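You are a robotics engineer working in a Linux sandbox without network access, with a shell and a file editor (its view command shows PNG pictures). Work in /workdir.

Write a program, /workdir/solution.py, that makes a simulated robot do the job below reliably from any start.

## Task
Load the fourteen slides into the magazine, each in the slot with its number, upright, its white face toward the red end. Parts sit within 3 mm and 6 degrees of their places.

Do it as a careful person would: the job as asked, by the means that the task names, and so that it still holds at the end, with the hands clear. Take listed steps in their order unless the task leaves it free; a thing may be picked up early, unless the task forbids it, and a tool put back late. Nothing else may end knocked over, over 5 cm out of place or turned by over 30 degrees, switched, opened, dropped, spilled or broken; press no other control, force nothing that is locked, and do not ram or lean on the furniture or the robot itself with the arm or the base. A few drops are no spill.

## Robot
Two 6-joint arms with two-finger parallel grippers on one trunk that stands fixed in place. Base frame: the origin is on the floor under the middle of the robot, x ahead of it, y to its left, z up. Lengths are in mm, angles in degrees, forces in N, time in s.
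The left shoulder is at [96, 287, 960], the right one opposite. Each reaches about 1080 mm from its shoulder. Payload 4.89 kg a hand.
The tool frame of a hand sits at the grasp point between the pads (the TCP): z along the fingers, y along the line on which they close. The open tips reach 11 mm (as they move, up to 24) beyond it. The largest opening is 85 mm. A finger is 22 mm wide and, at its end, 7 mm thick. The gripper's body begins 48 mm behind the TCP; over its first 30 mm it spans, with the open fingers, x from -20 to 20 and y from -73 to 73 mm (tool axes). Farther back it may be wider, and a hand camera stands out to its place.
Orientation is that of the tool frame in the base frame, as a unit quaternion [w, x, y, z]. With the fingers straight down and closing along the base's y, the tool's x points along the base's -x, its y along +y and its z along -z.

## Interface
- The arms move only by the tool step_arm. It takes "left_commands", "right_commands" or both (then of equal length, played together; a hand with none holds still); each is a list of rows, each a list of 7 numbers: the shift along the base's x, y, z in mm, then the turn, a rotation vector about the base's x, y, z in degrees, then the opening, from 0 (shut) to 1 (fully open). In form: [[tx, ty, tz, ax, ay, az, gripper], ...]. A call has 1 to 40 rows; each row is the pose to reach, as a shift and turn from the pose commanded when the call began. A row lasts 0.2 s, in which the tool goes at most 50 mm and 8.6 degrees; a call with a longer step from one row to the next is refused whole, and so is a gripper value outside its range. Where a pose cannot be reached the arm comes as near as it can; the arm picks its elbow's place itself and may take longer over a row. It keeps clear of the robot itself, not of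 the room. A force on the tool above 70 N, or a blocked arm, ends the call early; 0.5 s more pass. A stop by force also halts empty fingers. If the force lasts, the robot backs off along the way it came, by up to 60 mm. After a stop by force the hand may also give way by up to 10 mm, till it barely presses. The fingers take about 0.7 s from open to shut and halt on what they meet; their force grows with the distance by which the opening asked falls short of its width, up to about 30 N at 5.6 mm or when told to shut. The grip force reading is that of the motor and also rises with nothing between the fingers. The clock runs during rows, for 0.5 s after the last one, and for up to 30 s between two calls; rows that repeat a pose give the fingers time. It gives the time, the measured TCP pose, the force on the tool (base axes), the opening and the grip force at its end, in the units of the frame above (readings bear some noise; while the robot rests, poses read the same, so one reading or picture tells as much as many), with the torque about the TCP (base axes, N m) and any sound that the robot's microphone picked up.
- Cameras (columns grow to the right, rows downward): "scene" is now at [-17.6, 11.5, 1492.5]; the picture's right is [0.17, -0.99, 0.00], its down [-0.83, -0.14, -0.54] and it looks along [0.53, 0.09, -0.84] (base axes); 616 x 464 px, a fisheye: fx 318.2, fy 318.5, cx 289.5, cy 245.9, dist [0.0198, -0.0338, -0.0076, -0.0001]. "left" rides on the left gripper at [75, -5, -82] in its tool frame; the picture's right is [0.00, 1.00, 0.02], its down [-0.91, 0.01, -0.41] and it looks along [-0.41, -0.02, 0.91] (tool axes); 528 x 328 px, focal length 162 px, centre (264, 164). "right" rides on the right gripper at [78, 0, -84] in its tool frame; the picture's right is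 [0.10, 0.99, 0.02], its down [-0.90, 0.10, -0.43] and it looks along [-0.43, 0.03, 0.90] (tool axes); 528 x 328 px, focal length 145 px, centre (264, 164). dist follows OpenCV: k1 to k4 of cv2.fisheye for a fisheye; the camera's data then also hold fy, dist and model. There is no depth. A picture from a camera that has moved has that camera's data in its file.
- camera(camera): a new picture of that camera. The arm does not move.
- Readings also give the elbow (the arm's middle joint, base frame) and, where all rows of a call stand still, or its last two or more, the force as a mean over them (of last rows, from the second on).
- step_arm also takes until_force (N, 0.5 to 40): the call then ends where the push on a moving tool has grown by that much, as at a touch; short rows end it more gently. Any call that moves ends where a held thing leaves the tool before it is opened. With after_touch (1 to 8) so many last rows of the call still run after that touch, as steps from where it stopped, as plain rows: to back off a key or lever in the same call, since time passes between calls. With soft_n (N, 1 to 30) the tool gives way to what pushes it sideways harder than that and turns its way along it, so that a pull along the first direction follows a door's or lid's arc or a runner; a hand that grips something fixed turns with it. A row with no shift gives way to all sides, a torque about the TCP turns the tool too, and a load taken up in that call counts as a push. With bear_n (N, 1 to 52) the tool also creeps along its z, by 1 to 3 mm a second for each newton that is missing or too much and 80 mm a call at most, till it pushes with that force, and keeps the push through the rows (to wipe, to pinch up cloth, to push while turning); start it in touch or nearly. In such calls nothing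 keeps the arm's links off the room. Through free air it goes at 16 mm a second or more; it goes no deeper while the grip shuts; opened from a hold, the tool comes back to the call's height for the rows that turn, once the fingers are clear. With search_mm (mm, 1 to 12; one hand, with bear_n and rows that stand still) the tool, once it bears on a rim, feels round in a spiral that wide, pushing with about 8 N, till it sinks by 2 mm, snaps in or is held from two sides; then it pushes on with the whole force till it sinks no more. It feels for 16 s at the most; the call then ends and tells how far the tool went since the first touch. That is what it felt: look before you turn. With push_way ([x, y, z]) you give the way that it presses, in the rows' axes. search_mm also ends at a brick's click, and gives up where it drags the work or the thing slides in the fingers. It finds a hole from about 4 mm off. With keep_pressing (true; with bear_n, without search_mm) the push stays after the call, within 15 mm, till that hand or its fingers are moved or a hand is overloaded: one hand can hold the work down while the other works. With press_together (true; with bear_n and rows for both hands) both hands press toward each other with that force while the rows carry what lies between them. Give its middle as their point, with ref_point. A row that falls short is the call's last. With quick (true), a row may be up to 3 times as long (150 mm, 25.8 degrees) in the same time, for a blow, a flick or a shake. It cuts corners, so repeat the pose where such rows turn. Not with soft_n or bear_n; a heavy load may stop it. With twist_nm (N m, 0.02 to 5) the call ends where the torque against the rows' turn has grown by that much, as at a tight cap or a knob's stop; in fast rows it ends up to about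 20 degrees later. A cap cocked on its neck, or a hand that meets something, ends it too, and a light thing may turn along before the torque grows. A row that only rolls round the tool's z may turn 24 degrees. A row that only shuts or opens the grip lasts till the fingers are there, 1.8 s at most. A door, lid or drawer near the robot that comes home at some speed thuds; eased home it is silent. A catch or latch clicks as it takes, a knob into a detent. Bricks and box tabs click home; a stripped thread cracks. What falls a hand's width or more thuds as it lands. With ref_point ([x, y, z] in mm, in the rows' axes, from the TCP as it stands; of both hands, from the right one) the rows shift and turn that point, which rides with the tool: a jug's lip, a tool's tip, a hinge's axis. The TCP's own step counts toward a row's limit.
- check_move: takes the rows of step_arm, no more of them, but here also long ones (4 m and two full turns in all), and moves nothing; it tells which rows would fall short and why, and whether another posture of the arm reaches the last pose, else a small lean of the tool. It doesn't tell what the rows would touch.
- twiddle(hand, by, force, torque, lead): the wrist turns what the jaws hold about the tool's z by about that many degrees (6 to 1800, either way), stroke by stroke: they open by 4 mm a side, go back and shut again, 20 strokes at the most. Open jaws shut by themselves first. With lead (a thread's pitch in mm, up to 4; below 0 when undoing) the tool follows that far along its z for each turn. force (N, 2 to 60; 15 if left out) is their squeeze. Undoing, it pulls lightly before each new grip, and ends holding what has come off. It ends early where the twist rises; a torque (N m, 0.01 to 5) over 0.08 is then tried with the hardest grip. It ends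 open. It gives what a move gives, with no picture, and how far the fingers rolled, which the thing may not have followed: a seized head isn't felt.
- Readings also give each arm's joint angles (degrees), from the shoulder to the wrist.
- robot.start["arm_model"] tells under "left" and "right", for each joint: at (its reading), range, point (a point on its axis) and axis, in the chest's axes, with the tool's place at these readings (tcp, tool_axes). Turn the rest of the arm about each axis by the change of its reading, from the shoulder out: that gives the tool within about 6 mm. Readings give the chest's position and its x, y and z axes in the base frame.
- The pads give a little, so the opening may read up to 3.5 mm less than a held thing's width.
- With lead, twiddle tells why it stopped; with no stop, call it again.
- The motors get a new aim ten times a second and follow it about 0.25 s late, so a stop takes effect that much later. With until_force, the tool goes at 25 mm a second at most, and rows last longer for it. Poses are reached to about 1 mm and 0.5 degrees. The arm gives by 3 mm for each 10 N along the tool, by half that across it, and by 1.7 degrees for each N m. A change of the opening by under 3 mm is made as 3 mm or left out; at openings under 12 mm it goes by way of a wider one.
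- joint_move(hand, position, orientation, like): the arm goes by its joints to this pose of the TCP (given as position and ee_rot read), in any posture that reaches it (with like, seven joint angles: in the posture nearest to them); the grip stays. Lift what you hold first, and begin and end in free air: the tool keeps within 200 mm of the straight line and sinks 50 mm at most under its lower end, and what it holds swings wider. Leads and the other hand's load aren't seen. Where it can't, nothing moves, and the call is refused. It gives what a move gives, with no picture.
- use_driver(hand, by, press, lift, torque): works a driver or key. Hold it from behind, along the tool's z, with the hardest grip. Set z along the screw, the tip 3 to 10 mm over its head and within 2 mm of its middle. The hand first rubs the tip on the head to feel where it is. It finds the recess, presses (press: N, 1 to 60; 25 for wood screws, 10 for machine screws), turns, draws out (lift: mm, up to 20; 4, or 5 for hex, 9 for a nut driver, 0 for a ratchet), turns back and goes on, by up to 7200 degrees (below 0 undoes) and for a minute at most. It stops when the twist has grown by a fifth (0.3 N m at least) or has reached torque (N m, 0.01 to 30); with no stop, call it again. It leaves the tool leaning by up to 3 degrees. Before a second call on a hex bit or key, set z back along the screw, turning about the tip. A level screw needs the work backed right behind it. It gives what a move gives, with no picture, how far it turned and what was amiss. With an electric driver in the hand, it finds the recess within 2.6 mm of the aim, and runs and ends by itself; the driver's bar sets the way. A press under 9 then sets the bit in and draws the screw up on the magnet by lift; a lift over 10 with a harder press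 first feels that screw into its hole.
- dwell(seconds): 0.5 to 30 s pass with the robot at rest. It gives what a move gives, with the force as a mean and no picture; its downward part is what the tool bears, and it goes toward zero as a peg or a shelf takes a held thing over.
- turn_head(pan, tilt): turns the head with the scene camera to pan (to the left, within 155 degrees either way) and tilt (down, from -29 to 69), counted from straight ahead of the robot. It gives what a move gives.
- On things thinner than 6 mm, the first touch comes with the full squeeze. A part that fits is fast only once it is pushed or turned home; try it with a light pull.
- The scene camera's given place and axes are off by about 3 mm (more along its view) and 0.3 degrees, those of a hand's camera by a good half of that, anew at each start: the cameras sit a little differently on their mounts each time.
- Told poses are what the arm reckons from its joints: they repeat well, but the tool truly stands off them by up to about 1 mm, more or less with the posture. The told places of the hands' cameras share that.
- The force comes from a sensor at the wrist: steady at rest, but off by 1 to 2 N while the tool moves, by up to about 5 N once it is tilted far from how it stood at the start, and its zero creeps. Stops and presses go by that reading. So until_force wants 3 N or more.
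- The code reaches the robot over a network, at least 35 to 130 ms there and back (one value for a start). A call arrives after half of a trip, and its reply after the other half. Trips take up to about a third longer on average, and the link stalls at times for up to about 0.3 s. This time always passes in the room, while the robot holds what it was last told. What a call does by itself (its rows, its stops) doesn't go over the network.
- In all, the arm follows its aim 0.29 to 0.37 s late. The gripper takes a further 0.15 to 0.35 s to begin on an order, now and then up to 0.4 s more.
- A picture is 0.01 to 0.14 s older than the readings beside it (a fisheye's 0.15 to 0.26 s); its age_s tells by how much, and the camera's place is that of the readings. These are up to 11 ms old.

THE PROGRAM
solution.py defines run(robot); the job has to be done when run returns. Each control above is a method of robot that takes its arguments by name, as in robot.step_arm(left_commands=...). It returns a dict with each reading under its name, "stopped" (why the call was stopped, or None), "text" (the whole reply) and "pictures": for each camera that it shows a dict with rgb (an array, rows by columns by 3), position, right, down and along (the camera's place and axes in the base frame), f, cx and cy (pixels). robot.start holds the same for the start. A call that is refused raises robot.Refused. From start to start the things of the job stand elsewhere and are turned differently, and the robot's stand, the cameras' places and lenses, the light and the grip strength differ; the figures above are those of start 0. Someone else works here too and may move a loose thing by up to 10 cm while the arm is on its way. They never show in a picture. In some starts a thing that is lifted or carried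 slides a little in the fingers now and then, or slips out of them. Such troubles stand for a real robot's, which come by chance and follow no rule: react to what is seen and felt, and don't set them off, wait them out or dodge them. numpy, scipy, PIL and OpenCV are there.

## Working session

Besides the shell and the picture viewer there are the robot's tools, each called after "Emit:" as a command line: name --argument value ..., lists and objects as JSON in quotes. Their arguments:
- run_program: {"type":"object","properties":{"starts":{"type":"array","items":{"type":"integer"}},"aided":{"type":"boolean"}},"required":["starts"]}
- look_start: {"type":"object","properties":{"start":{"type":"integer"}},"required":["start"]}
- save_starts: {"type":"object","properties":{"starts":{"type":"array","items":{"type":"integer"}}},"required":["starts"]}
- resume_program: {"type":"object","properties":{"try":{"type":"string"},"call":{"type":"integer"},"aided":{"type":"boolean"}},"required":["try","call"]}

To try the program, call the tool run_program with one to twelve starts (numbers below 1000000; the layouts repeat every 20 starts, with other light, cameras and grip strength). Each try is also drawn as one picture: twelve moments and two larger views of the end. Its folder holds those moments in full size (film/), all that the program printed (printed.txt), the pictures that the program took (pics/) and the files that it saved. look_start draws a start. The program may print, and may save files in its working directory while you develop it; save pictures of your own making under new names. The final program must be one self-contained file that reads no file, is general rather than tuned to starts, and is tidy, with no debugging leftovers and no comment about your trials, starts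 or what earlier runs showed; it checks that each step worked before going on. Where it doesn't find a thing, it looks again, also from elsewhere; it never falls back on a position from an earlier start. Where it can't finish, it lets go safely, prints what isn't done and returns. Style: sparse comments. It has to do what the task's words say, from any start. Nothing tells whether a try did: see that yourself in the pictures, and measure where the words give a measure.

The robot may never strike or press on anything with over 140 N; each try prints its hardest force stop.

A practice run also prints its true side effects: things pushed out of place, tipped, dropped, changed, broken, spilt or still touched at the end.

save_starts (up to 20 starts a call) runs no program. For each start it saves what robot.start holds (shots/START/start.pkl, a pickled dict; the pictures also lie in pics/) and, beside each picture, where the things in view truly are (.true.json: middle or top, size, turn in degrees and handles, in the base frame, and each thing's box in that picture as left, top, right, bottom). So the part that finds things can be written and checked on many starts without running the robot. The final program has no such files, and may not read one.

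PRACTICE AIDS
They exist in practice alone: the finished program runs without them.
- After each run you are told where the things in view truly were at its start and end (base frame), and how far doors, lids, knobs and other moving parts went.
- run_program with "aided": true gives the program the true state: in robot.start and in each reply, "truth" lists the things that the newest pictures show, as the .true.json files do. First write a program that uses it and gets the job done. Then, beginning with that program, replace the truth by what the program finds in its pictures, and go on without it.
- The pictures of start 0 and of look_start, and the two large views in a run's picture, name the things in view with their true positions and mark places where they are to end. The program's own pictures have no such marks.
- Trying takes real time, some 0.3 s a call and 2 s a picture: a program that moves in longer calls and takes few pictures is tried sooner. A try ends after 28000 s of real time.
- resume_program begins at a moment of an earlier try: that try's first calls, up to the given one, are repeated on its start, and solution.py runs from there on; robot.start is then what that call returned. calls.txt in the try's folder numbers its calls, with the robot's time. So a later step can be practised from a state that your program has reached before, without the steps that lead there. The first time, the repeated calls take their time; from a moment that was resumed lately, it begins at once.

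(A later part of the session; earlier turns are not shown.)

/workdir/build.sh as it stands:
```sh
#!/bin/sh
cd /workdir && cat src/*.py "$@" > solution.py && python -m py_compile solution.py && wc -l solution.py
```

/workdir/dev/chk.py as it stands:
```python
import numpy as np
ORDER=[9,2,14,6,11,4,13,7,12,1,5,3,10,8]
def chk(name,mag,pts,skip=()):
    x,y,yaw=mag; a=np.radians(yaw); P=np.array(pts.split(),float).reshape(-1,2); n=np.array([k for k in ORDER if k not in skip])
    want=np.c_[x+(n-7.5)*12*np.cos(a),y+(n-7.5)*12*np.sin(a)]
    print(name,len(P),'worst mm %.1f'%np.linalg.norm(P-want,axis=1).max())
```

Emit:
run_program --starts '[211,213,214,215,218,219]'

```text
start 211: the program ran to its end; ended at 932 s after 536 calls; force stops 0; side effects: none; picture: runs/036_start211/film.png
truly, at the start (base frame, mm): slide magazine middle [685.0, 136.0, 760.0], turned 137.0 degrees; mounted slide middle [744.0, -164.0, 791.0], turned 99.0 degrees; mounted slide middle [600.0, 382.0, 778.0], turned -76.0 degrees; mounted slide middle [797.0, -78.0, 803.0], turned 99.0 degrees; mounted slide middle [672.0, 338.0, 791.0], turned 110.0 degrees; mounted slide middle [732.0, -87.0, 791.0], turned 99.0 degrees; mounted slide middle [756.0, -241.0, 791.0], turned -81.0 degrees; mounted slide middle [603.0, 302.0, 778.0], turned -62.0 degrees; mounted slide middle [618.0, 484.0, 791.0], turned 110.0 degrees; mounted slide middle [733.0, 360.0, 803.0], turned 110.0 degrees; mounted slide middle [645.0, 411.0, 791.0], turned 110.0 degrees; mounted slide middle [808.0, -155.0, 803.0], turned -81.0 degrees; mounted slide middle [656.0, -108.0, 778.0], turned -72.0 degrees; mounted slide middle [693.0, -180.0, 778.0], turned 105.0 degrees; mounted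 slide middle [679.0, 507.0, 803.0], turned 110.0 degrees; sorting stand middle [744.0, -164.0, 766.0], turned -81.0 degrees
truly, at the end (base frame, mm): slide magazine middle [685.0, 136.0, 760.0], turned 137.0 degrees; mounted slide middle [672.0, 148.0, 780.0], turned 47.0 degrees; mounted slide middle [627.0, 188.0, 780.0], turned 47.0 degrees; mounted slide middle [698.0, 123.0, 780.0], turned 47.0 degrees; mounted slide middle [653.0, 164.0, 780.0], turned 47.0 degrees; mounted slide middle [636.0, 180.0, 780.0], turned 47.0 degrees; mounted slide middle [689.0, 131.0, 780.0], turned 47.0 degrees; mounted slide middle [645.0, 172.0, 780.0], turned 47.0 degrees; mounted slide middle [707.0, 115.0, 780.0], turned 47.0 degrees; mounted slide middle [662.0, 155.0, 780.0], turned 47.0 degrees; mounted slide middle [680.0, 139.0, 780.0], turned 47.0 degrees
Setback: the slide slipped out of the left hand
All slides are in their slots.

start 213: the program ran to its end; ended at 647 s after 420 calls; force stops 0; side effects: none; picture: runs/036_start213/film.png
truly, at the start (base frame, mm): slide magazine middle [587.0, 152.0, 759.0], turned 2.0 degrees; mounted slide middle [690.0, 466.0, 802.0], turned 97.0 degrees; mounted slide middle [568.0, 290.0, 777.0], turned 102.0 degrees; mounted slide middle [644.0, 303.0, 790.0], turned -83.0 degrees; mounted slide middle [698.0, -179.0, 790.0], turned -76.0 degrees; mounted slide middle [709.0, 311.0, 802.0], turned -83.0 degrees; mounted slide middle [592.0, 355.0, 777.0], turned 110.0 degrees; mounted slide middle [625.0, -95.0, 777.0], turned 98.0 degrees; mounted slide middle [635.0, 381.0, 790.0], turned -83.0 degrees; mounted slide middle [678.0, -103.0, 790.0], turned -76.0 degrees; mounted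 slide middle [625.0, 458.0, 790.0], turned -83.0 degrees; mounted slide middle [741.0, -87.0, 802.0], turned -76.0 degrees; mounted slide middle [596.0, -44.0, 778.0], turned 104.0 degrees; mounted slide middle [722.0, -12.0, 802.0], turned 104.0 degrees; mounted slide middle [659.0, -28.0, 790.0], turned -76.0 degrees; sorting stand middle [678.0, -103.0, 765.0], turned -76.0 degrees
truly, at the end (base frame, mm): slide magazine middle [587.0, 152.0, 759.0], turned 2.0 degrees; mounted slide middle [605.0, 153.0, 779.0], turned -88.0 degrees; mounted slide middle [521.0, 150.0, 779.0], turned -88.0 degrees; mounted slide middle [664.0, 155.0, 779.0], turned -88.0 degrees; mounted slide middle [569.0, 152.0, 779.0], turned -88.0 degrees; mounted slide middle [629.0, 154.0, 779.0], turned -88.0 degrees; mounted slide middle [545.0, 151.0, 779.0], turned -88.0 degrees; mounted slide middle [653.0, 154.0, 779.0], turned -88.0 degrees; mounted slide middle [581.0, 153.0, 779.0], turned -88.0 degrees; mounted slide middle [640.0, 155.0, 779.0], turned -88.0 degrees; mounted slide middle [509.0, 150.0, 779.0], turned -88.0 degrees; mounted slide middle [557.0, 151.0, 779.0], turned -88.0 degrees; mounted slide middle [533.0, 151.0, 779.0], turned -88.0 degrees; mounted slide middle [617.0, 153.0, 779.0], turned -88.0 degrees; mounted slide middle [593.0, 152.0, 779.0], turned -88.0 degrees
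All slides are in their slots.

start 214: the program ran to its end; ended at 672 s after 428 calls; force stops 0; side effects: none; picture: runs/036_start214/film.png
truly, at the start (base frame, mm): slide magazine middle [604.0, 101.0, 760.0], turned 56.0 degrees; mounted slide middle [810.0, 451.0, 802.0], turned -118.0 degrees; mounted slide middle [641.0, 435.0, 777.0], turned 64.0 degrees; mounted slide middle [758.0, -165.0, 802.0], turned 81.0 degrees; mounted slide middle [657.0, -56.0, 777.0], turned -92.0 degrees; mounted slide middle [772.0, -88.0, 802.0], turned -99.0 degrees; mounted slide middle [753.0, 482.0, 790.0], turned -118.0 degrees; mounted slide middle [680.0, 344.0, 790.0], turned 62.0 degrees; mounted slide middle [681.0, -231.0, 790.0], turned 80.0 degrees; mounted slide middle [642.0, 362.0, 777.0], turned -127.0 degrees; mounted slide middle [694.0, -154.0, 790.0], turned -100.0 degrees; mounted slide middle [716.0, 413.0, 790.0], turned 61.0 degrees; mounted slide middle [707.0, -77.0, 790.0], turned -100.0 degrees; mounted slide middle [613.0, -139.0, 777.0], turned 81.0 degrees; mounted slide middle [737.0, 314.0, 802.0], turned 61.0 degrees; sorting stand middle [694.0, -154.0, 765.0], turned -100.0 degrees
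truly, at the end (base frame, mm): slide magazine middle [604.0, 101.0, 760.0], turned 56.0 degrees; mounted slide middle [615.0, 116.0, 780.0], turned -34.0 degrees; mounted slide middle [567.0, 46.0, 780.0], turned -34.0 degrees; mounted slide middle [648.0, 166.0, 780.0], turned -34.0 degrees; mounted slide middle [594.0, 86.0, 780.0], turned -34.0 degrees; mounted slide middle [628.0, 135.0, 780.0], turned -34.0 degrees; mounted slide middle [581.0, 66.0, 780.0], turned -34.0 degrees; mounted slide middle [641.0, 156.0, 780.0], turned -34.0 degrees; mounted slide middle [602.0, 96.0, 780.0], turned -34.0 degrees; mounted slide middle [635.0, 146.0, 780.0], turned -34.0 degrees; mounted slide middle [561.0, 36.0, 780.0], turned -34.0 degrees; mounted slide middle [588.0, 76.0, 780.0], turned -34.0 degrees; mounted slide middle [574.0, 56.0, 780.0], turned -35.0 degrees; mounted slide middle [622.0, 126.0, 780.0], turned -34.0 degrees; mounted slide middle [608.0, 106.0, 780.0], turned -34.0 degrees
All slides are in their slots.

start 215: the program ran to its end; ended at 783 s after 463 calls; force stops 0; side effects: none; picture: runs/036_start215/film.png
truly, at the start (base frame, mm): slide magazine middle [557.0, -7.0, 762.0], turned 177.0 degrees; mounted slide middle [599.0, 282.0, 779.0], turned 123.0 degrees; mounted slide middle [660.0, 223.0, 780.0], turned 128.0 degrees; mounted slide middle [615.0, 386.0, 792.0], turned 128.0 degrees; mounted slide middle [666.0, 426.0, 804.0], turned 128.0 degrees; mounted slide middle [711.0, 264.0, 792.0], turned 128.0 degrees; mounted slide middle [663.0, 325.0, 792.0], turned 128.0 degrees; mounted slide middle [762.0, 304.0, 804.0], turned 128.0 degrees; mounted slide middle [577.0, -115.0, 779.0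], turned 98.0 degrees; mounted slide middle [679.0, -266.0, 792.0], turned -82.0 degrees; mounted slide middle [656.0, -112.0, 792.0], turned -81.0 degrees; mounted slide middle [668.0, -189.0, 792.0], turned 98.0 degrees; mounted slide middle [587.0, -187.0, 779.0], turned -80.0 degrees; mounted slide middle [721.0, -102.0, 804.0], turned 98.0 degrees; mounted slide middle [732.0, -179.0, 804.0], turned 97.0 degrees; sorting stand middle [663.0, 325.0, 767.0], turned -52.0 degrees
truly, at the end (base frame, mm): slide magazine middle [557.0, -7.0, 762.0], turned 177.0 degrees; mounted slide middle [539.0, -5.0, 781.0], turned 87.0 degrees; mounted slide middle [623.0, -10.0, 781.0], turned 87.0 degrees; mounted slide middle [479.0, -3.0, 781.0], turned 87.0 degrees; mounted slide middle [575.0, -8.0, 781.0], turned 87.0 degrees; mounted slide middle [515.0, -5.0, 781.0], turned 87.0 degrees; mounted slide middle [599.0, -9.0, 781.0], turned 87.0 degrees; mounted slide middle [492.0, -3.0, 781.0], turned 87.0 degrees; mounted slide middle [563.0, -7.0, 781.0], turned 87.0 degrees; mounted slide middle [504.0, -3.0, 781.0], turned 87.0 degrees; mounted slide middle [635.0, -11.0, 781.0], turned 87.0 degrees; mounted slide middle [587.0, -9.0, 781.0], turned 87.0 degrees; mounted slide middle [611.0, -10.0, 781.0], turned 87.0 degrees; mounted slide middle [527.0, -6.0, 781.0], turned 87.0 degrees; mounted slide middle [551.0, -6.0, 781.0], turned 86.0 degrees
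All slides are in their slots.

start 218: the program ran to its end; ended at 855 s after 476 calls; force stops 0; side effects: none; picture: runs/036_start218/film.png
truly, at the start (base frame, mm): slide magazine middle [651.0, -7.0, 764.0], turned 152.0 degrees; mounted slide middle [802.0, 205.0, 807.0], turned -88.0 degrees; mounted slide middle [649.0, -223.0, 782.0], turned -126.0 degrees; mounted slide middle [737.0, 204.0, 795.0], turned 92.0 degrees; mounted slide middle [689.0, -319.0, 795.0], turned -118.0 degrees; mounted slide middle [703.0, -150.0, 783.0], turned -118.0 degrees; mounted slide middle [782.0, -279.0, 807.0], turned 62.0 degrees; mounted slide middle [684.0, 196.0, 782.0], turned 88.0 degrees; mounted slide middle [682.0, 269.0, 782.0], turned 87.0 degrees; mounted slide middle [732.0, 359.0, 795.0], turned -88.0 degrees; mounted slide middle [760.0, -180.0, 795.0], turned 63.0 degrees; mounted slide middle [818.0, -210.0, 807.0], turned -117.0 degrees; mounted slide middle [797.0, 361.0, 807.0], turned 92.0 degrees; mounted slide middle [724.0, -249.0, 795.0], turned -118.0 degrees; mounted slide middle [735.0, 282.0, 795.0], turned -88.0 degrees; sorting stand middle [735.0, 282.0, 770.0], turned -88.0 degrees
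truly, at the end (base frame, mm): slide magazine middle [651.0, -7.0, 764.0], turned 152.0 degrees; mounted slide middle [635.0, 1.0, 784.0], turned 62.0 degrees; mounted slide middle [709.0, -38.0, 784.0], turned 62.0 degrees; mounted slide middle [582.0, 29.0, 784.0], turned 62.0 degrees; mounted slide middle [667.0, -16.0, 784.0], turned 62.0 degrees; mounted slide middle [614.0, 12.0, 784.0], turned 62.0 degrees; mounted slide middle [688.0, -27.0, 784.0], turned 62.0 degrees; mounted slide middle [592.0, 24.0, 784.0], turned 62.0 degrees; mounted slide middle [656.0, -10.0, 784.0], turned 62.0 degrees; mounted slide middle [603.0, 18.0, 784.0], turned 62.0 degrees; mounted slide middle [720.0, -43.0, 784.0], turned 62.0 degrees; mounted slide middle [677.0, -22.0, 784.0], turned 62.0 degrees; mounted slide middle [698.0, -33.0, 784.0], turned 62.0 degrees; mounted slide middle [645.0, -5.0, 784.0], turned 62.0 degrees
All slides are in their slots.

start 219: the program ran to its end; ended at 1273 s after 688 calls; force stops 0; side effects: none; picture: runs/036_start219/film.png
truly, at the start (base frame, mm): slide magazine middle [640.0, 114.0, 756.0], turned 178.0 degrees; mounted slide middle [710.0, 334.0, 787.0], turned -87.0 degrees; mounted slide middle [724.0, -99.0, 774.0], turned -99.0 degrees; mounted slide middle [637.0, 269.0, 774.0], turned -84.0 degrees; mounted slide middle [714.0, 256.0, 787.0], turned 93.0 degrees; mounted slide middle [771.0, 416.0, 799.0], turned -87.0 degrees; mounted slide middle [776.0, -101.0, 787.0], turned 86.0 degrees; mounted slide middle [770.0, -178.0, 787.0], turned 86.0 degrees; mounted slide middle [692.0, -166.0, 774.0], turned -91.0 degrees; mounted slide middle [779.0, 260.0, 799.0], turned -87.0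 degrees; mounted slide middle [667.0, 325.0, 774.0], turned 108.0 degrees; mounted slide middle [764.0, -256.0, 787.0], turned 86.0 degrees; mounted slide middle [706.0, 412.0, 787.0], turned 93.0 degrees; mounted slide middle [835.0, -183.0, 799.0], turned -94.0 degrees; mounted slide middle [841.0, -106.0, 799.0], turned -94.0 degrees; sorting stand middle [710.0, 334.0, 762.0], turned -87.0 degrees
truly, at the end (base frame, mm): slide magazine middle [640.0, 114.0, 756.0], turned 178.0 degrees; mounted slide middle [622.0, 115.0, 776.0], turned 87.0 degrees; mounted slide middle [706.0, 111.0, 776.0], turned 88.0 degrees; mounted slide middle [562.0, 117.0, 776.0], turned 87.0 degrees; mounted slide middle [657.0, 113.0, 776.0], turned 88.0 degrees; mounted slide middle [597.0, 116.0, 776.0], turned 88.0 degrees; mounted slide middle [682.0, 112.0, 776.0], turned 88.0 degrees; mounted slide middle [574.0, 117.0, 776.0], turned 87.0 degrees; mounted slide middle [646.0, 113.0, 776.0], turned 88.0 degrees; mounted slide middle [585.0, 116.0, 776.0], turned 88.0 degrees; mounted slide middle [669.0, 112.0, 776.0], turned 88.0 degrees; mounted slide middle [693.0, 112.0, 776.0], turned 87.0 degrees; mounted slide middle [609.0, 116.0, 776.0], turned 88.0 degrees; mounted slide middle [634.0, 114.0, 776.0], turned 88.0 degrees
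Setback: the slide slipped out of the right hand
Setback: the slide slipped out of the right hand
Setback: the slide slipped out of the left hand
All slides are in their slots.
```

```bash
cd /workdir/dev && python - <<'E'
from chk import *
chk('211',(685,136,137),'672 148 627 188 698 123 653 164 636 180 689 131 645 172 707 115 662 155 680 139',[2,4,1,3])
chk('213',(587,152,2),'605 153 521 150 664 155 569 152 629 154 545 151 653 154 581 153 640 155 509 150 557 151 533 151 617 153 593 152')
chk('214',(604,101,56),'615 116 567 46 648 166 594 86 628 135 581 66 641 156 602 96 635 146 561 36 588 76 574 56 622 126 608 106')
chk('215',(557,-7,177),'539 -5 623 -10 479 -3 575 -8 515 -5 599 -9 492 -3 563 -7 504 -3 635 -11 587 -9 611 -10 527 -6 551 -6')
chk('218',(651,-7,152),'635 1 709 -38 582 29 667 -16 614 12 688 -27 592 24 656 -10 603 18 720 -43 677 -22 698 -33 645 -5',[10])
chk('219',(640,114,178),'622 115 706 111 562 117 657 113 597 116 682 112 574 117 646 113 585 116 669 112 693 112 609 116 634 114',[1])
E
cat ends.py; python ends.py 036_start211:1 036_start211:2 036_start211:3 036_start211:4 036_start218:10 036_start219:1
```

```text
211 10 worst mm 1.8
213 14 worst mm 1.5
214 14 worst mm 1.4
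215 14 worst mm 1.5
218 13 worst mm 1.1
219 13 worst mm 1.4
import sys,glob,cv2,numpy as np
ims=[]
for r in sys.argv[1:]:
    r,_,k=r.partition(':')
    f=sorted(glob.glob(f'/workdir/runs/{r}/pics/*.png'),key=lambda x:int(x.split('/')[-1].split('_')[0]))
    im=cv2.imread(f[-15+int(k or 1)])[125:275,204:324]
    im=(255*(im/np.percentile(im,99.5)).clip(0,1)**.7).astype(np.uint8); im=cv2.resize(im[::-1,::-1],None,fx=1.8,fy=1.8,interpolation=cv2.INTER_CUBIC)
    cv2.putText(im,r,(3,265),0,.5,(0,0,0),1); ims.append(im)
cv2.imwrite('/workdir/m1.png',np.hstack(ims))
```

View /workdir/m1.png

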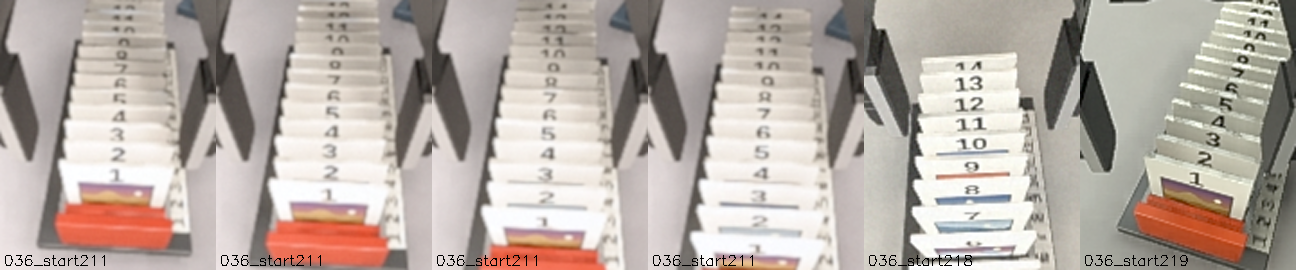

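Emit:
run_program --starts '[4321,7777,15000,28648,50503,91206]'

```text
start 4321: the program ran to its end; ended at 799 s after 459 calls; force stops 0; side effects: none; picture: runs/037_start4321/film.png
truly, at the start (base frame, mm): slide magazine middle [639.0, 47.0, 754.0], turned -166.0 degrees; mounted slide middle [650.0, 258.0, 772.0], turned 91.0 degrees; mounted slide middle [685.0, -275.0, 784.0], turned 67.0 degrees; mounted slide middle [716.0, -204.0, 784.0], turned 67.0 degrees; mounted slide middle [712.0, 415.0, 784.0], turned -89.0 degrees; mounted slide middle [777.0, 416.0, 796.0], turned -89.0 degrees; mounted slide middle [714.0, 337.0, 784.0], turned 91.0 degrees; mounted slide middle [696.0, -118.0, 771.0], turned -110.0 degrees; mounted slide middle [807.0, -159.0, 796.0], turned 66.0 degrees; mounted slide middle [748.0, -133.0, 784.0], turned 66.0 degrees; mounted slide middle [776.0, -230.0, 796.0], turned 66.0 degrees; mounted slide middle [634.0, 317.0, 771.0], turned 93.0 degrees; mounted slide middle [780.0, 260.0, 796.0], turned 90.0 degrees; mounted slide middle [715.0, 259.0, 784.0], turned -90.0 degrees; mounted slide middle [647.0, -165.0, 771.0], turned 58.0 degrees; sorting stand middle [716.0, -204.0, 759.0], turned -114.0 degrees
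truly, at the end (base frame, mm): slide magazine middle [639.0, 47.0, 754.0], turned -166.0 degrees; mounted slide middle [622.0, 42.0, 774.0], turned 104.0 degrees; mounted slide middle [703.0, 63.0, 774.0], turned 104.0 degrees; mounted slide middle [563.0, 28.0, 774.0], turned 104.0 degrees; mounted slide middle [657.0, 51.0, 774.0], turned 104.0 degrees; mounted slide middle [599.0, 36.0, 774.0], turned 104.0 degrees; mounted slide middle [680.0, 56.0, 774.0], turned 104.0 degrees; mounted slide middle [575.0, 30.0, 774.0], turned 104.0 degrees; mounted slide middle [644.0, 48.0, 774.0], turned 104.0 degrees; mounted slide middle [587.0, 34.0, 774.0], turned 104.0 degrees; mounted slide middle [715.0, 65.0, 774.0], turned 104.0 degrees; mounted slide middle [668.0, 54.0, 774.0], turned 103.0 degrees; mounted slide middle [691.0, 59.0, 774.0], turned 104.0 degrees; mounted slide middle [610.0, 39.0, 774.0], turned 104.0 degrees; mounted slide middle [633.0, 45.0, 774.0], turned 104.0 degrees
All slides are in their slots.

start 7777: the program ran to its end; ended at 3269 s after 1578 calls; force stops 0; side effects: none; picture: runs/037_start7777/film.png
truly, at the start (base frame, mm): slide magazine middle [680.0, 346.0, 761.0], turned -134.0 degrees; mounted slide middle [682.0, 585.0, 791.0], turned 84.0 degrees; mounted slide middle [617.0, 591.0, 779.0], turned 84.0 degrees; mounted slide middle [690.0, 662.0, 791.0], turned 84.0 degrees; mounted slide middle [636.0, 667.0, 778.0], turned 86.0 degrees; mounted slide middle [763.0, 733.0, 803.0], turned 84.0 degrees; mounted slide middle [747.0, 578.0, 803.0], turned 84.0 degrees; mounted slide middle [738.0, 66.0, 791.0], turned 91.0 degrees; mounted slide middle [686.0, 65.0, 778.0], turned 87.0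 degrees; mounted slide middle [689.0, 155.0, 778.0], turned -101.0 degrees; mounted slide middle [803.0, 67.0, 803.0], turned 91.0 degrees; mounted slide middle [802.0, 145.0, 803.0], turned 91.0 degrees; mounted slide middle [737.0, 144.0, 791.0], turned -89.0 degrees; mounted slide middle [739.0, -12.0, 791.0], turned 91.0 degrees; sorting stand middle [690.0, 662.0, 766.0], turned -96.0 degrees; sorting stand middle [738.0, 66.0, 766.0], turned -89.0 degrees
truly, at the end (base frame, mm): slide magazine middle [680.0, 346.0, 761.0], turned -134.0 degrees; mounted slide middle [667.0, 333.0, 780.0], turned 135.0 degrees; mounted slide middle [725.0, 393.0, 780.0], turned 136.0 degrees; mounted slide middle [625.0, 290.0, 780.0], turned 136.0 degrees; mounted slide middle [693.0, 358.0, 780.0], turned 136.0 degrees; mounted slide middle [650.0, 316.0, 780.0], turned 136.0 degrees; mounted slide middle [709.0, 376.0, 780.0], turned 136.0 degrees; mounted slide middle [633.0, 299.0, 780.0], turned 136.0 degrees; mounted slide middle [684.0, 349.0, 780.0], turned 136.0 degrees; mounted slide middle [642.0, 307.0, 780.0], turned 136.0 degrees; mounted slide middle [734.0, 402.0, 780.0], turned 136.0 degrees; mounted slide middle [701.0, 367.0, 780.0], turned 136.0 degrees; mounted slide middle [718.0, 384.0, 780.0], turned 136.0 degrees; mounted slide middle [659.0, 324.0, 780.0], turned 136.0 degrees; mounted slide middle [675.0, 342.0, 780.0], turned 136.0 degrees
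Setback: a slide's number cannot be read
Setback: a slide's number cannot be read
Setback: a slide is not where it was seen
Setback: a slide is not where it was seen
Setback: a slide is not where it was seen
Setback: no handover brings the slide upright
Setback: a slide's number cannot be read
Setback: a slide is not where it was seen
Setback: a slide is not where it was seen
Setback: a slide's number cannot be read
Setback: a slide's number cannot be read
Setback: a slide is not where it was seen
Setback: a slide is not where it was seen
Setback: a slide's number cannot be read
Setback: a slide's number cannot be read
Setback: a slide's number cannot be read
All slides are in their slots.

start 15000: the program ran to its end; ended at 1616 s after 813 calls; force stops 0; side effects: none; picture: runs/037_start15000/film.png
truly, at the start (base frame, mm): slide magazine middle [772.0, 113.0, 756.0], turned -178.0 degrees; mounted slide middle [940.0, -138.0, 798.0], turned -117.0 degrees; mounted slide middle [888.0, 553.0, 786.0], turned 59.0 degrees; mounted slide middle [751.0, 453.0, 774.0], turned 59.0 degrees; mounted slide middle [882.0, -109.0, 786.0], turned 63.0 degrees; mounted slide middle [807.0, 419.0, 786.0], turned 59.0 degrees; mounted slide middle [786.0, 538.0, 773.0], turned -115.0 degrees; mounted slide middle [847.0, -179.0, 786.0], turned 63.0 degrees; mounted slide middle [943.0, 519.0, 798.0], turned 59.0 degrees; mounted slide middle [847.0, 486.0, 786.0], turned -121.0 degrees; mounted slide middle [810.0, -75.0, 773.0], turned -114.0 degrees; mounted slide middle [863.0, 386.0, 798.0], turned 59.0 degrees; mounted slide middle [975.0, -68.0, 798.0], turned -116.0 degrees; mounted slide middle [916.0, -39.0, 786.0], turned -116.0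 degrees; mounted slide middle [858.0, -11.0, 774.0], turned 64.0 degrees; sorting stand middle [847.0, 486.0, 761.0], turned -121.0 degrees
truly, at the end (base frame, mm): slide magazine middle [772.0, 113.0, 756.0], turned -178.0 degrees; mounted slide middle [754.0, 112.0, 776.0], turned 92.0 degrees; mounted slide middle [838.0, 115.0, 776.0], turned 93.0 degrees; mounted slide middle [694.0, 109.0, 776.0], turned 92.0 degrees; mounted slide middle [789.0, 114.0, 776.0], turned 93.0 degrees; mounted slide middle [730.0, 110.0, 776.0], turned 92.0 degrees; mounted slide middle [814.0, 114.0, 775.0], turned 92.0 degrees; mounted slide middle [706.0, 109.0, 776.0], turned 92.0 degrees; mounted slide middle [778.0, 112.0, 776.0], turned 92.0 degrees; mounted slide middle [718.0, 111.0, 776.0], turned 92.0 degrees; mounted slide middle [849.0, 115.0, 776.0], turned 92.0 degrees; mounted slide middle [801.0, 113.0, 776.0], turned 92.0 degrees; mounted slide middle [826.0, 115.0, 776.0], turned 92.0 degrees; mounted slide middle [741.0, 112.0, 776.0], turned 93.0 degrees; mounted slide middle [765.0, 112.0, 776.0], turned 92.0 degrees
Setback: the arm fell short of its goal
Setback: no handover brings the slide upright
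Setback: the slide slipped out of the left hand
Setback: no handover brings the slide upright
Setback: the slide slipped out of the right hand
Setback: the slide slipped out of the right hand
All slides are in their slots.

start 28648: the program ran to its end; ended at 803 s after 486 calls; force stops 0; side effects: none; picture: runs/037_start28648/film.png
truly, at the start (base frame, mm): slide magazine middle [703.0, 55.0, 766.0], turned -9.0 degrees; mounted slide middle [941.0, 208.0, 809.0], turned 96.0 degrees; mounted slide middle [830.0, -151.0, 797.0], turned -91.0 degrees; mounted slide middle [812.0, 196.0, 785.0], turned 96.0 degrees; mounted slide middle [749.0, -150.0, 784.0], turned -91.0 degrees; mounted slide middle [753.0, -247.0, 784.0], turned -89.0 degrees; mounted slide middle [828.0, -229.0, 797.0], turned -91.0 degrees; mounted slide middle [926.0, 363.0, 809.0], turned -84.0 degrees; mounted slide middle [893.0, -230.0, 809.0], turned -91.0 degrees; mounted slide middle [789.0, 283.0, 784.0], turned 87.0 degrees; mounted slide middle [862.0, 357.0, 797.0], turned -84.0 degrees; mounted slide middle [827.0, -307.0, 797.0], turned 89.0 degrees; mounted slide middle [877.0, 202.0, 797.0], turned -84.0 degrees; mounted slide middle [895.0, -152.0, 809.0], turned 89.0 degrees; mounted slide middle [869.0, 279.0, 797.0], turned 96.0 degrees
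truly, at the end (base frame, mm): slide magazine middle [703.0, 55.0, 766.0], turned -9.0 degrees; mounted slide middle [720.0, 52.0, 786.0], turned -99.0 degrees; mounted slide middle [638.0, 65.0, 786.0], turned -99.0 degrees; mounted slide middle [780.0, 43.0, 786.0], turned -99.0 degrees; mounted slide middle [686.0, 58.0, 786.0], turned -99.0 degrees; mounted slide middle [744.0, 48.0, 786.0], turned -99.0 degrees; mounted slide middle [661.0, 62.0, 786.0], turned -99.0 degrees; mounted slide middle [768.0, 44.0, 786.0], turned -99.0 degrees; mounted slide middle [697.0, 55.0, 786.0], turned -99.0 degrees; mounted slide middle [756.0, 45.0, 786.0], turned -99.0 degrees; mounted slide middle [626.0, 68.0, 786.0], turned -99.0 degrees; mounted slide middle [673.0, 60.0, 786.0], turned -99.0 degrees; mounted slide middle [650.0, 63.0, 786.0], turned -100.0 degrees; mounted slide middle [733.0, 50.0, 786.0], turned -100.0 degrees; mounted slide middle [709.0, 53.0, 786.0], turned -99.0 degrees
Setback: the slide slipped out of the right hand
Setback: the slide slipped out of the right hand
All slides are in their slots.

start 50503: the program ran to its end; ended at 791 s after 469 calls; force stops 0; side effects: none; picture: runs/037_start50503/film.png
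truly, at the start (base frame, mm): slide magazine middle [743.0, 70.0, 765.0], turned 8.0 degrees; mounted slide middle [763.0, -174.0, 782.0], turned 85.0 degrees; mounted slide middle [820.0, 262.0, 795.0], turned 100.0 degrees; mounted slide middle [777.0, -93.0, 782.0], turned 80.0 degrees; mounted slide middle [838.0, -190.0, 795.0], turned -101.0 degrees; mounted slide middle [730.0, 331.0, 782.0], turned -83.0 degrees; mounted slide middle [756.0, 251.0, 783.0], turned -80.0 degrees; mounted slide middle [916.0, -126.0, 807.0], turned 79.0 degrees; mounted slide middle [857.0, 427.0, 807.0], turned 100.0 degrees; mounted slide middle [824.0, -267.0, 795.0], turned 80.0 degrees; mounted slide middle [884.0, 274.0, 807.0], turned 100.0 degrees; mounted slide middle [806.0, 339.0, 795.0], turned -80.0 degrees; mounted slide middle [902.0, -202.0, 807.0], turned -100.0 degrees; mounted slide middle [852.0, -114.0, 795.0], turned 80.0 degrees; mounted slide middle [793.0, 416.0, 795.0], turned -80.0 degrees; sorting stand middle [838.0, -190.0, 770.0], turned -100.0 degrees
truly, at the end (base frame, mm): slide magazine middle [743.0, 70.0, 765.0], turned 8.0 degrees; mounted slide middle [761.0, 72.0, 784.0], turned -82.0 degrees; mounted slide middle [677.0, 62.0, 784.0], turned -82.0 degrees; mounted slide middle [820.0, 81.0, 784.0], turned -82.0 degrees; mounted slide middle [725.0, 68.0, 784.0], turned -82.0 degrees; mounted slide middle [785.0, 76.0, 784.0], turned -82.0 degrees; mounted slide middle [701.0, 64.0, 784.0], turned -82.0 degrees; mounted slide middle [808.0, 79.0, 784.0], turned -82.0 degrees; mounted slide middle [736.0, 70.0, 784.0], turned -82.0 degrees; mounted slide middle [796.0, 78.0, 784.0], turned -82.0 degrees; mounted slide middle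 [665.0, 60.0, 784.0], turned -82.0 degrees; mounted slide middle [713.0, 65.0, 784.0], turned -82.0 degrees; mounted slide middle [689.0, 63.0, 784.0], turned -82.0 degrees; mounted slide middle [772.0, 75.0, 784.0], turned -82.0 degrees; mounted slide middle [748.0, 71.0, 784.0], turned -82.0 degrees
All slides are in their slots.

start 91206: the program ran to its end; ended at 847 s after 504 calls; force stops 0; side effects: none; picture: runs/037_start91206/film.png
truly, at the start (base frame, mm): slide magazine middle [634.0, 104.0, 753.0], turned 88.0 degrees; mounted slide middle [740.0, -93.0, 795.0], turned 81.0 degrees; mounted slide middle [706.0, 359.0, 783.0], turned 93.0 degrees; mounted slide middle [767.0, 440.0, 795.0], turned -87.0 degrees; mounted slide middle [655.0, 342.0, 770.0], turned -89.0 degrees; mounted slide middle [710.0, 281.0, 783.0], turned 93.0 degrees; mounted slide middle [775.0, 284.0, 795.0], turned 93.0 degrees; mounted slide middle [676.0, -83.0, 783.0], turned -99.0 degrees; mounted slide middle [599.0, -149.0, 771.0], turned 81.0 degrees; mounted slide middle [602.0, -71.0, 770.0], turned 80.0 degrees; mounted slide middle [702.0, 437.0, 783.0], turned -87.0 degrees; mounted slide middle [663.0, -160.0, 783.0], turned 81.0 degrees; mounted slide middle [658.0, 268.0, 770.0], turned -83.0 degrees; mounted slide middle [727.0, -170.0, 795.0], turned -99.0 degrees; mounted slide middle [651.0, -237.0, 783.0], turned -99.0 degrees; sorting stand middle [663.0, -160.0, 758.0], turned -99.0 degrees
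truly, at the end (base frame, mm): slide magazine middle [634.0, 104.0, 753.0], turned 88.0 degrees; mounted slide middle [635.0, 122.0, 773.0], turned -1.0 degrees; mounted slide middle [631.0, 38.0, 773.0], turned -2.0 degrees; mounted slide middle [637.0, 182.0, 773.0], turned -2.0 degrees; mounted slide middle [634.0, 86.0, 773.0], turned -2.0 degrees; mounted slide middle [635.0, 146.0, 773.0], turned -2.0 degrees; mounted slide middle [632.0, 62.0, 773.0], turned -2.0 degrees; mounted slide middle [636.0, 170.0, 773.0], turned -2.0 degrees; mounted slide middle [634.0, 98.0, 773.0], turned -2.0 degrees; mounted slide middle [635.0, 158.0, 773.0], turned -2.0 degrees; mounted slide middle [631.0, 26.0, 773.0], turned -2.0 degrees; mounted slide middle [632.0, 74.0, 773.0], turned -2.0 degrees; mounted slide middle [632.0, 50.0, 773.0], turned -2.0 degrees; mounted slide middle [635.0, 134.0, 773.0], turned -2.0 degrees; mounted slide middle [634.0, 110.0, 773.0], turned -2.0 degrees
Setback: slide 2 is not seen in its slot
All slides are in their slots.
```

```bash
cd /workdir/dev && python - <<'E'
from chk import *
chk('4321',(639,47,-166),'622 42 703 63 563 28 657 51 599 36 680 56 575 30 644 48 587 34 715 65 668 54 691 59 610 39 633 45')
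chk('7777',(680,346,-134),'667 333 725 393 625 290 693 358 650 316 709 376 633 299 684 349 642 307 734 402 701 367 718 384 659 324 675 342')
chk('15000',(772,113,-178),'754 112 838 115 694 109 789 114 730 110 814 114 706 109 778 112 718 111 849 115 801 113 826 115 741 112 765 112')
chk('28648',(703,55,-9),'720 52 638 65 780 43 686 58 744 48 661 62 768 44 697 55 756 45 626 68 673 60 650 63 733 50 709 53')
chk('50503',(743,70,8),'761 72 677 62 820 81 725 68 785 76 701 64 808 79 736 70 796 78 665 60 713 65 689 63 772 75 748 71')
chk('91206',(634,104,88),'635 122 631 38 637 182 634 86 635 146 632 62 636 170 634 98 635 158 631 26 632 74 632 50 635 134 634 110')
E
cat rec.py; ls ../runs/037_start7777/pics | wc -l; df -h /workdir | tail -1
```

```text
4321 14 worst mm 1.2
7777 14 worst mm 1.3
15000 14 worst mm 1.7
28648 14 worst mm 1.6
50503 14 worst mm 1.3
91206 14 worst mm 1.0


import pickle as _pickle, traceback as _tb, sys as _sys, time as _time
np.set_printoptions(suppress=True, precision=1, linewidth=200)
_notes = open('notes.txt', 'w'); _R = []
def _P(*a): print(len(_R[0].log) - 1, *a, file=_notes, flush=True)
def _where():
    f = _sys._getframe(2); o = []
    while f:
        if isinstance(f.f_locals.get('self'), Job) and f.f_code.co_name not in ('play', 'look', 'load_all', 'load'): o.append(f.f_code.co_name)
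        f = f.f_back
    return '/'.join(o[::-1])
class _Rec:
    def __init__(s, robot):
        s._r = robot; s.start = robot.start; s.Refused = robot.Refused; s.log = [('start', {}, robot.start)]
    def __getattr__(s, name):
        f = getattr(s._r, name)
        def call(**kw):
            if len(s.log) > 900: raise KeyError('dev limit')
            r = f(**kw); keep = dict(r)
            if name != 'camera': keep.pop('pictures', None); keep.pop('truth', None)
            j = _R[1] if len(_R) > 1 else None; b = j and j.bench
            st = j and dict(mag=b.magazine, stands=list(b.stands), loose=[x.pose for x in b.loose], seated=set(b.seated), table=b.table, held=[a.held for a in j.arms], err=[a.mount_error for a in j.arms], middle=b.middle, room=b.room)
            s.log.append((name, dict(kw, tag=_where(), state=st), keep))
            if r.get('stopped'): _P('STOP', _where(), r['stopped'][:70])
            return r
        return call
def _spy(owner, name, show):
    f = owner[name] if isinstance(owner, dict) else getattr(owner, name)
    def g(*a, **k):
        t = _time.process_time()
        try: r = f(*a, **k)
        except Trouble as e: _P('TROUBLE', name, e); raise
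        m = show(r, *a); t = _time.process_time() - t
        if m is not None: _P(name, m, '(%.0fs)' % t if t > 8 else '')
        return r
    owner.__setitem__(name, g) if isinstance(owner, dict) else setattr(owner, name, g)
def _v(T): return difference(np.eye(4), T)
def _s(T): return '%s n%s z%s' % ((T[:3, 3] - (0, 0, _R[1].bench.table)).round(), T[:3, 0], T[:3, 2])
_G = globals()
_spy(Job, '__init__', lambda r, j, *a: _R.append(j))
_spy(_G, 'calibrate', lambda r, m, v: '%.2f %s %s n=%d' % (r[0], difference(m, r[1]), _v(r[2]), len(v)))
_spy(_G, 'find_magazine', lambda r, *a: '%.2f %s' % (r[0], _v(r[1])))
_spy(_G, 'find_hold', lambda r, h, v: '%.2f d%s n=%d' % (r[0], difference(h, r[1]), len(v)))
_spy(_G, 'read_band', lambda r, *a: '%d %.2f %.2f' % (r.argmax() + 1, r.max(), np.sort(r)[-2]) if r.max() > .6 or 'inspect' in _where() else None)
_spy(_G, 'fit', lambda r, o, p, *a: 'mag %.2f %s' % (r[0], _v(inv(p) @ r[1])[[0, 1, 5]]) if _where().endswith('sight_magazine') else None)
_spy(_G, 'track', lambda r, o, p, *a: '%s %.2f %s' % ('mag' if o is MAGAZINE else 'stand', r[0], difference(p, r[1])[[0, 1, 5]]) if 'calib' not in _where() else None)
_spy(_G, 'slide_rating', lambda r, v, p, t, *a: 'sight %.2f' % r[0] if _sys._getframe(2).f_code.co_name == 'sight_slide' else None)
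_spy(_G, 'find_slides', lambda r, v, t, c, *a: '%s: ' % c[:2].round() + ' '.join('%.2f%s' % (slide_rating(v, p[None], 1.)[0], '' if abs(p[2, 2]) > .99 else _s(p)) for p in r))
_spy(Bench, 'plan_pick', lambda r, b, s: '%s %s %s slide %s' % (r[0].name, _v(r[1]), r[2], _s(s.pose)))
_spy(Bench, 'plan_show', lambda r, *a: '%s %s' % (_s(r[0]), _v(r[1])))
_spy(Bench, 'plan_handover', lambda r, *a: '%s %s' % (_s(r[0]), _v(r[1])))
_spy(Bench, 'plan_stopover', lambda r, *a: '%d %d' % (r[0], r[1][0, 0]) if r and 'pick' not in _where() else None)
_spy(Job, 'survey', lambda *a: None)
_spy(Job, 'inspect', lambda r, j, s: '%s seated %d loose %d' % (s, len(j.bench.seated), len(j.bench.loose)) if len(s) and 'survey' in _where() or len(s) > 1 else None)
_spy(Job, 'feel_table', lambda r, j, *a: '%.1f' % j.bench.table)
_spy(Job, 'load', lambda r, j, s: 'DONE %d t=%.0f' % (len(j.bench.seated), [x[2] for x in _R[0].log if 'clock' in x[2]][-1]['clock']))
_run = run
print = lambda *a, _p=print, **k: _p(*a, **k) if k or not str(a[0]).startswith('Setback') else _P(*a)
def run(robot):
    rec = _Rec(robot); _R.append(rec)
    try:
        _run(rec)
    except Exception:
        print(_tb.format_exc()[-900:])
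    finally:
        import resource; print('setbacks', len(_R[1].bench.setbacks), 'round', _R[1].bench.round, 'MB', resource.getrusage(0).ru_maxrss // 1024)
        _pickle.dump(rec.log, open('rec.pkl', 'wb'))
1176
/dev/vda        252G   13G   69G  16% /
```

```bash
cd /workdir && sed -i 's/len(s.log) > 900/len(s.log) > 2500/' dev/rec.py && rm -rf old/src037 && cp -r src old/src037 && ./build.sh dev/rec.py
```

```text
1691 solution.py
```

Emit:
run_program --starts '[7777,15000,91206]'

```text
start 7777: the program ran to its end; ended at 5426 s after 2500 calls; force stops 0; side effects: none; picture: runs/038_start7777/film.png
truly, at the start (base frame, mm): slide magazine middle [680.0, 346.0, 761.0], turned -134.0 degrees; mounted slide middle [682.0, 585.0, 791.0], turned 84.0 degrees; mounted slide middle [617.0, 591.0, 779.0], turned 84.0 degrees; mounted slide middle [690.0, 662.0, 791.0], turned 84.0 degrees; mounted slide middle [636.0, 667.0, 778.0], turned 86.0 degrees; mounted slide middle [763.0, 733.0, 803.0], turned 84.0 degrees; mounted slide middle [747.0, 578.0, 803.0], turned 84.0 degrees; mounted slide middle [738.0, 66.0, 791.0], turned 91.0 degrees; mounted slide middle [686.0, 65.0, 778.0], turned 87.0 degrees; mounted slide middle [689.0, 155.0, 778.0], turned -101.0 degrees; mounted slide middle [803.0, 67.0, 803.0], turned 91.0 degrees; mounted slide middle [802.0, 145.0, 803.0], turned 91.0 degrees; mounted slide middle [737.0, 144.0, 791.0], turned -89.0 degrees; mounted slide middle [739.0, -12.0, 791.0], turned 91.0 degrees; sorting stand middle [690.0, 662.0, 766.0], turned -96.0 degrees; sorting stand middle [738.0, 66.0, 766.0], turned -89.0 degrees
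truly, at the end (base frame, mm): slide magazine middle [679.0, 346.0, 761.0], turned -135.0 degrees; mounted slide middle [666.0, 334.0, 780.0], turned 135.0 degrees; mounted slide middle [725.0, 393.0, 780.0], turned 135.0 degrees; mounted slide middle [624.0, 291.0, 780.0], turned 135.0 degrees; mounted slide middle [691.0, 359.0, 780.0], turned 135.0 degrees; mounted slide middle [649.0, 317.0, 780.0], turned 135.0 degrees; mounted slide middle [708.0, 376.0, 780.0], turned 135.0 degrees; mounted slide middle [683.0, 351.0, 780.0], turned 135.0 degrees; mounted slide middle [547.0, 207.0, 746.0], turned 87.0 degrees; mounted slide middle [734.0, 401.0, 780.0], turned 135.0 degrees; mounted slide middle [700.0, 367.0, 780.0], turned 135.0 degrees; mounted slide middle [709.0, 225.0, 746.0], turned 89.0 degrees; mounted slide middle [584.0, 413.0, 746.0], turned -86.0 degrees; mounted slide middle [674.0, 342.0, 780.0], turned 135.0 degrees; sorting stand middle [738.0, 66.0, 766.0], turned -89.0 degrees; sorting stand middle [690.0, 662.0, 766.0], turned -96.0 degrees
ax(0, self.bench.table + CEILING - tips)) @ tool)
    ~~~~~~~~~~~^^^^^^^^^^^^^^^^^^^^^^^^^^^^^^^^^^^^^^^^^^^^^^^^^^^^^^^^^^^^^^^^
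  File "solution.py", line 1224, in travel
    self.cross(arm, *goals)
    ~~~~~~~~~~^^^^^^^^^^^^^
  File "solution.py", line 1235, in cross
    self.ease(arm, goals[-1])
    ~~~~~~~~~^^^^^^^^^^^^^^^^
  File "solution.py", line 863, in ease
    if self.feel(arm, *goals):
       ~~~~~~~~~^^^^^^^^^^^^^
  File "solution.py", line 860, in feel
    return self.play(arm, arm.path(goals, 5.0), until_force=5.0)
           ~~~~~~~~~^^^^^^^^^^^^^^^^^^^^^^^^^^^^^^^^^^^^^^^^^^^^
  File "solution.py", line 838, in play
    reply = self.robot.step_arm(**{arm.name + "_commands": arm.rows(part)}, **options)
  File "solution.py", line 1642, in call
    if len(s.log) > 2500: raise KeyError('dev limit')
                          ^^^^^^^^^^^^^^^^^^^^^^^^^^^
KeyError: 'dev limit'

setbacks 30 round 0 MB 942

start 15000: the program ran to its end; ended at 4195 s after 2018 calls; force stops 0; side effects: none; picture: runs/038_start15000/film.png
truly, at the start (base frame, mm): slide magazine middle [772.0, 113.0, 756.0], turned -178.0 degrees; mounted slide middle [940.0, -138.0, 798.0], turned -117.0 degrees; mounted slide middle [888.0, 553.0, 786.0], turned 59.0 degrees; mounted slide middle [751.0, 453.0, 774.0], turned 59.0 degrees; mounted slide middle [882.0, -109.0, 786.0], turned 63.0 degrees; mounted slide middle [807.0, 419.0, 786.0], turned 59.0 degrees; mounted slide middle [786.0, 538.0, 773.0], turned -115.0 degrees; mounted slide middle [847.0, -179.0, 786.0], turned 63.0 degrees; mounted slide middle [943.0, 519.0, 798.0], turned 59.0 degrees; mounted slide middle [847.0, 486.0, 786.0], turned -121.0 degrees; mounted slide middle [810.0, -75.0, 773.0], turned -114.0 degrees; mounted slide middle [863.0, 386.0, 798.0], turned 59.0 degrees; mounted slide middle [975.0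, -68.0, 798.0], turned -116.0 degrees; mounted slide middle [916.0, -39.0, 786.0], turned -116.0 degrees; mounted slide middle [858.0, -11.0, 774.0], turned 64.0 degrees; sorting stand middle [847.0, 486.0, 761.0], turned -121.0 degrees
truly, at the end (base frame, mm): slide magazine middle [772.0, 113.0, 756.0], turned -178.0 degrees; mounted slide middle [754.0, 112.0, 776.0], turned 92.0 degrees; mounted slide middle [837.0, 115.0, 776.0], turned 92.0 degrees; mounted slide middle [694.0, 110.0, 776.0], turned 92.0 degrees; mounted slide middle [789.0, 113.0, 776.0], turned 93.0 degrees; mounted slide middle [730.0, 111.0, 776.0], turned 93.0 degrees; mounted slide middle [814.0, 115.0, 776.0], turned 92.0 degrees; mounted slide middle [705.0, 109.0, 776.0], turned 93.0 degrees; mounted slide middle [778.0, 113.0, 776.0], turned 92.0 degrees; mounted slide middle [718.0, 110.0, 776.0], turned 92.0 degrees; mounted slide middle [849.0, 115.0, 776.0], turned 93.0 degrees; mounted slide middle [802.0, 114.0, 776.0], turned 92.0 degrees; mounted slide middle [826.0, 116.0, 776.0], turned 92.0 degrees; mounted slide middle [742.0, 111.0, 776.0], turned 93.0 degrees; mounted slide middle [766.0, 113.0, 776.0], turned 92.0 degrees
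All slides are in their slots.
setbacks 7 round 5 MB 738

start 91206: the program ran to its end; ended at 933 s after 541 calls; force stops 0; side effects: none; picture: runs/038_start91206/film.png
truly, at the start (base frame, mm): slide magazine middle [634.0, 104.0, 753.0], turned 88.0 degrees; mounted slide middle [740.0, -93.0, 795.0], turned 81.0 degrees; mounted slide middle [706.0, 359.0, 783.0], turned 93.0 degrees; mounted slide middle [767.0, 440.0, 795.0], turned -87.0 degrees; mounted slide middle [655.0, 342.0, 770.0], turned -89.0 degrees; mounted slide middle [710.0, 281.0, 783.0], turned 93.0 degrees; mounted slide middle [775.0, 284.0, 795.0], turned 93.0 degrees; mounted slide middle [676.0, -83.0, 783.0], turned -99.0 degrees; mounted slide middle [599.0, -149.0, 771.0], turned 81.0 degrees; mounted slide middle [602.0, -71.0, 770.0], turned 80.0 degrees; mounted slide middle [702.0, 437.0, 783.0], turned -87.0 degrees; mounted slide middle [663.0, -160.0, 783.0], turned 81.0 degrees; mounted slide middle [658.0, 268.0, 770.0], turned -83.0 degrees; mounted slide middle [727.0, -170.0, 795.0], turned -99.0 degrees; mounted slide middle [651.0, -237.0, 783.0], turned -99.0 degrees; sorting stand middle [663.0, -160.0, 758.0], turned -99.0 degrees
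truly, at the end (base frame, mm): slide magazine middle [634.0, 104.0, 753.0], turned 88.0 degrees; mounted slide middle [634.0, 122.0, 773.0], turned -2.0 degrees; mounted slide middle [632.0, 38.0, 773.0], turned -2.0 degrees; mounted slide middle [637.0, 182.0, 773.0], turned -1.0 degrees; mounted slide middle [633.0, 86.0, 773.0], turned -2.0 degrees; mounted slide middle [635.0, 146.0, 773.0], turned -2.0 degrees; mounted slide middle [632.0, 62.0, 773.0], turned -2.0 degrees; mounted slide middle [635.0, 170.0, 773.0], turned -2.0 degrees; mounted slide middle [634.0, 98.0, 773.0], turned -1.0 degrees; mounted slide middle [635.0, 158.0, 773.0], turned -2.0 degrees; mounted slide middle [632.0, 26.0, 773.0], turned -2.0 degrees; mounted slide middle [632.0, 74.0, 773.0], turned -1.0 degrees; mounted slide middle [632.0, 50.0, 773.0], turned -2.0 degrees; mounted slide middle [634.0, 134.0, 773.0], turned -2.0 degrees; mounted slide middle [633.0, 110.0, 773.0], turned -1.0 degrees
All slides are in their slots.
setbacks 4 round 0 MB 437
```

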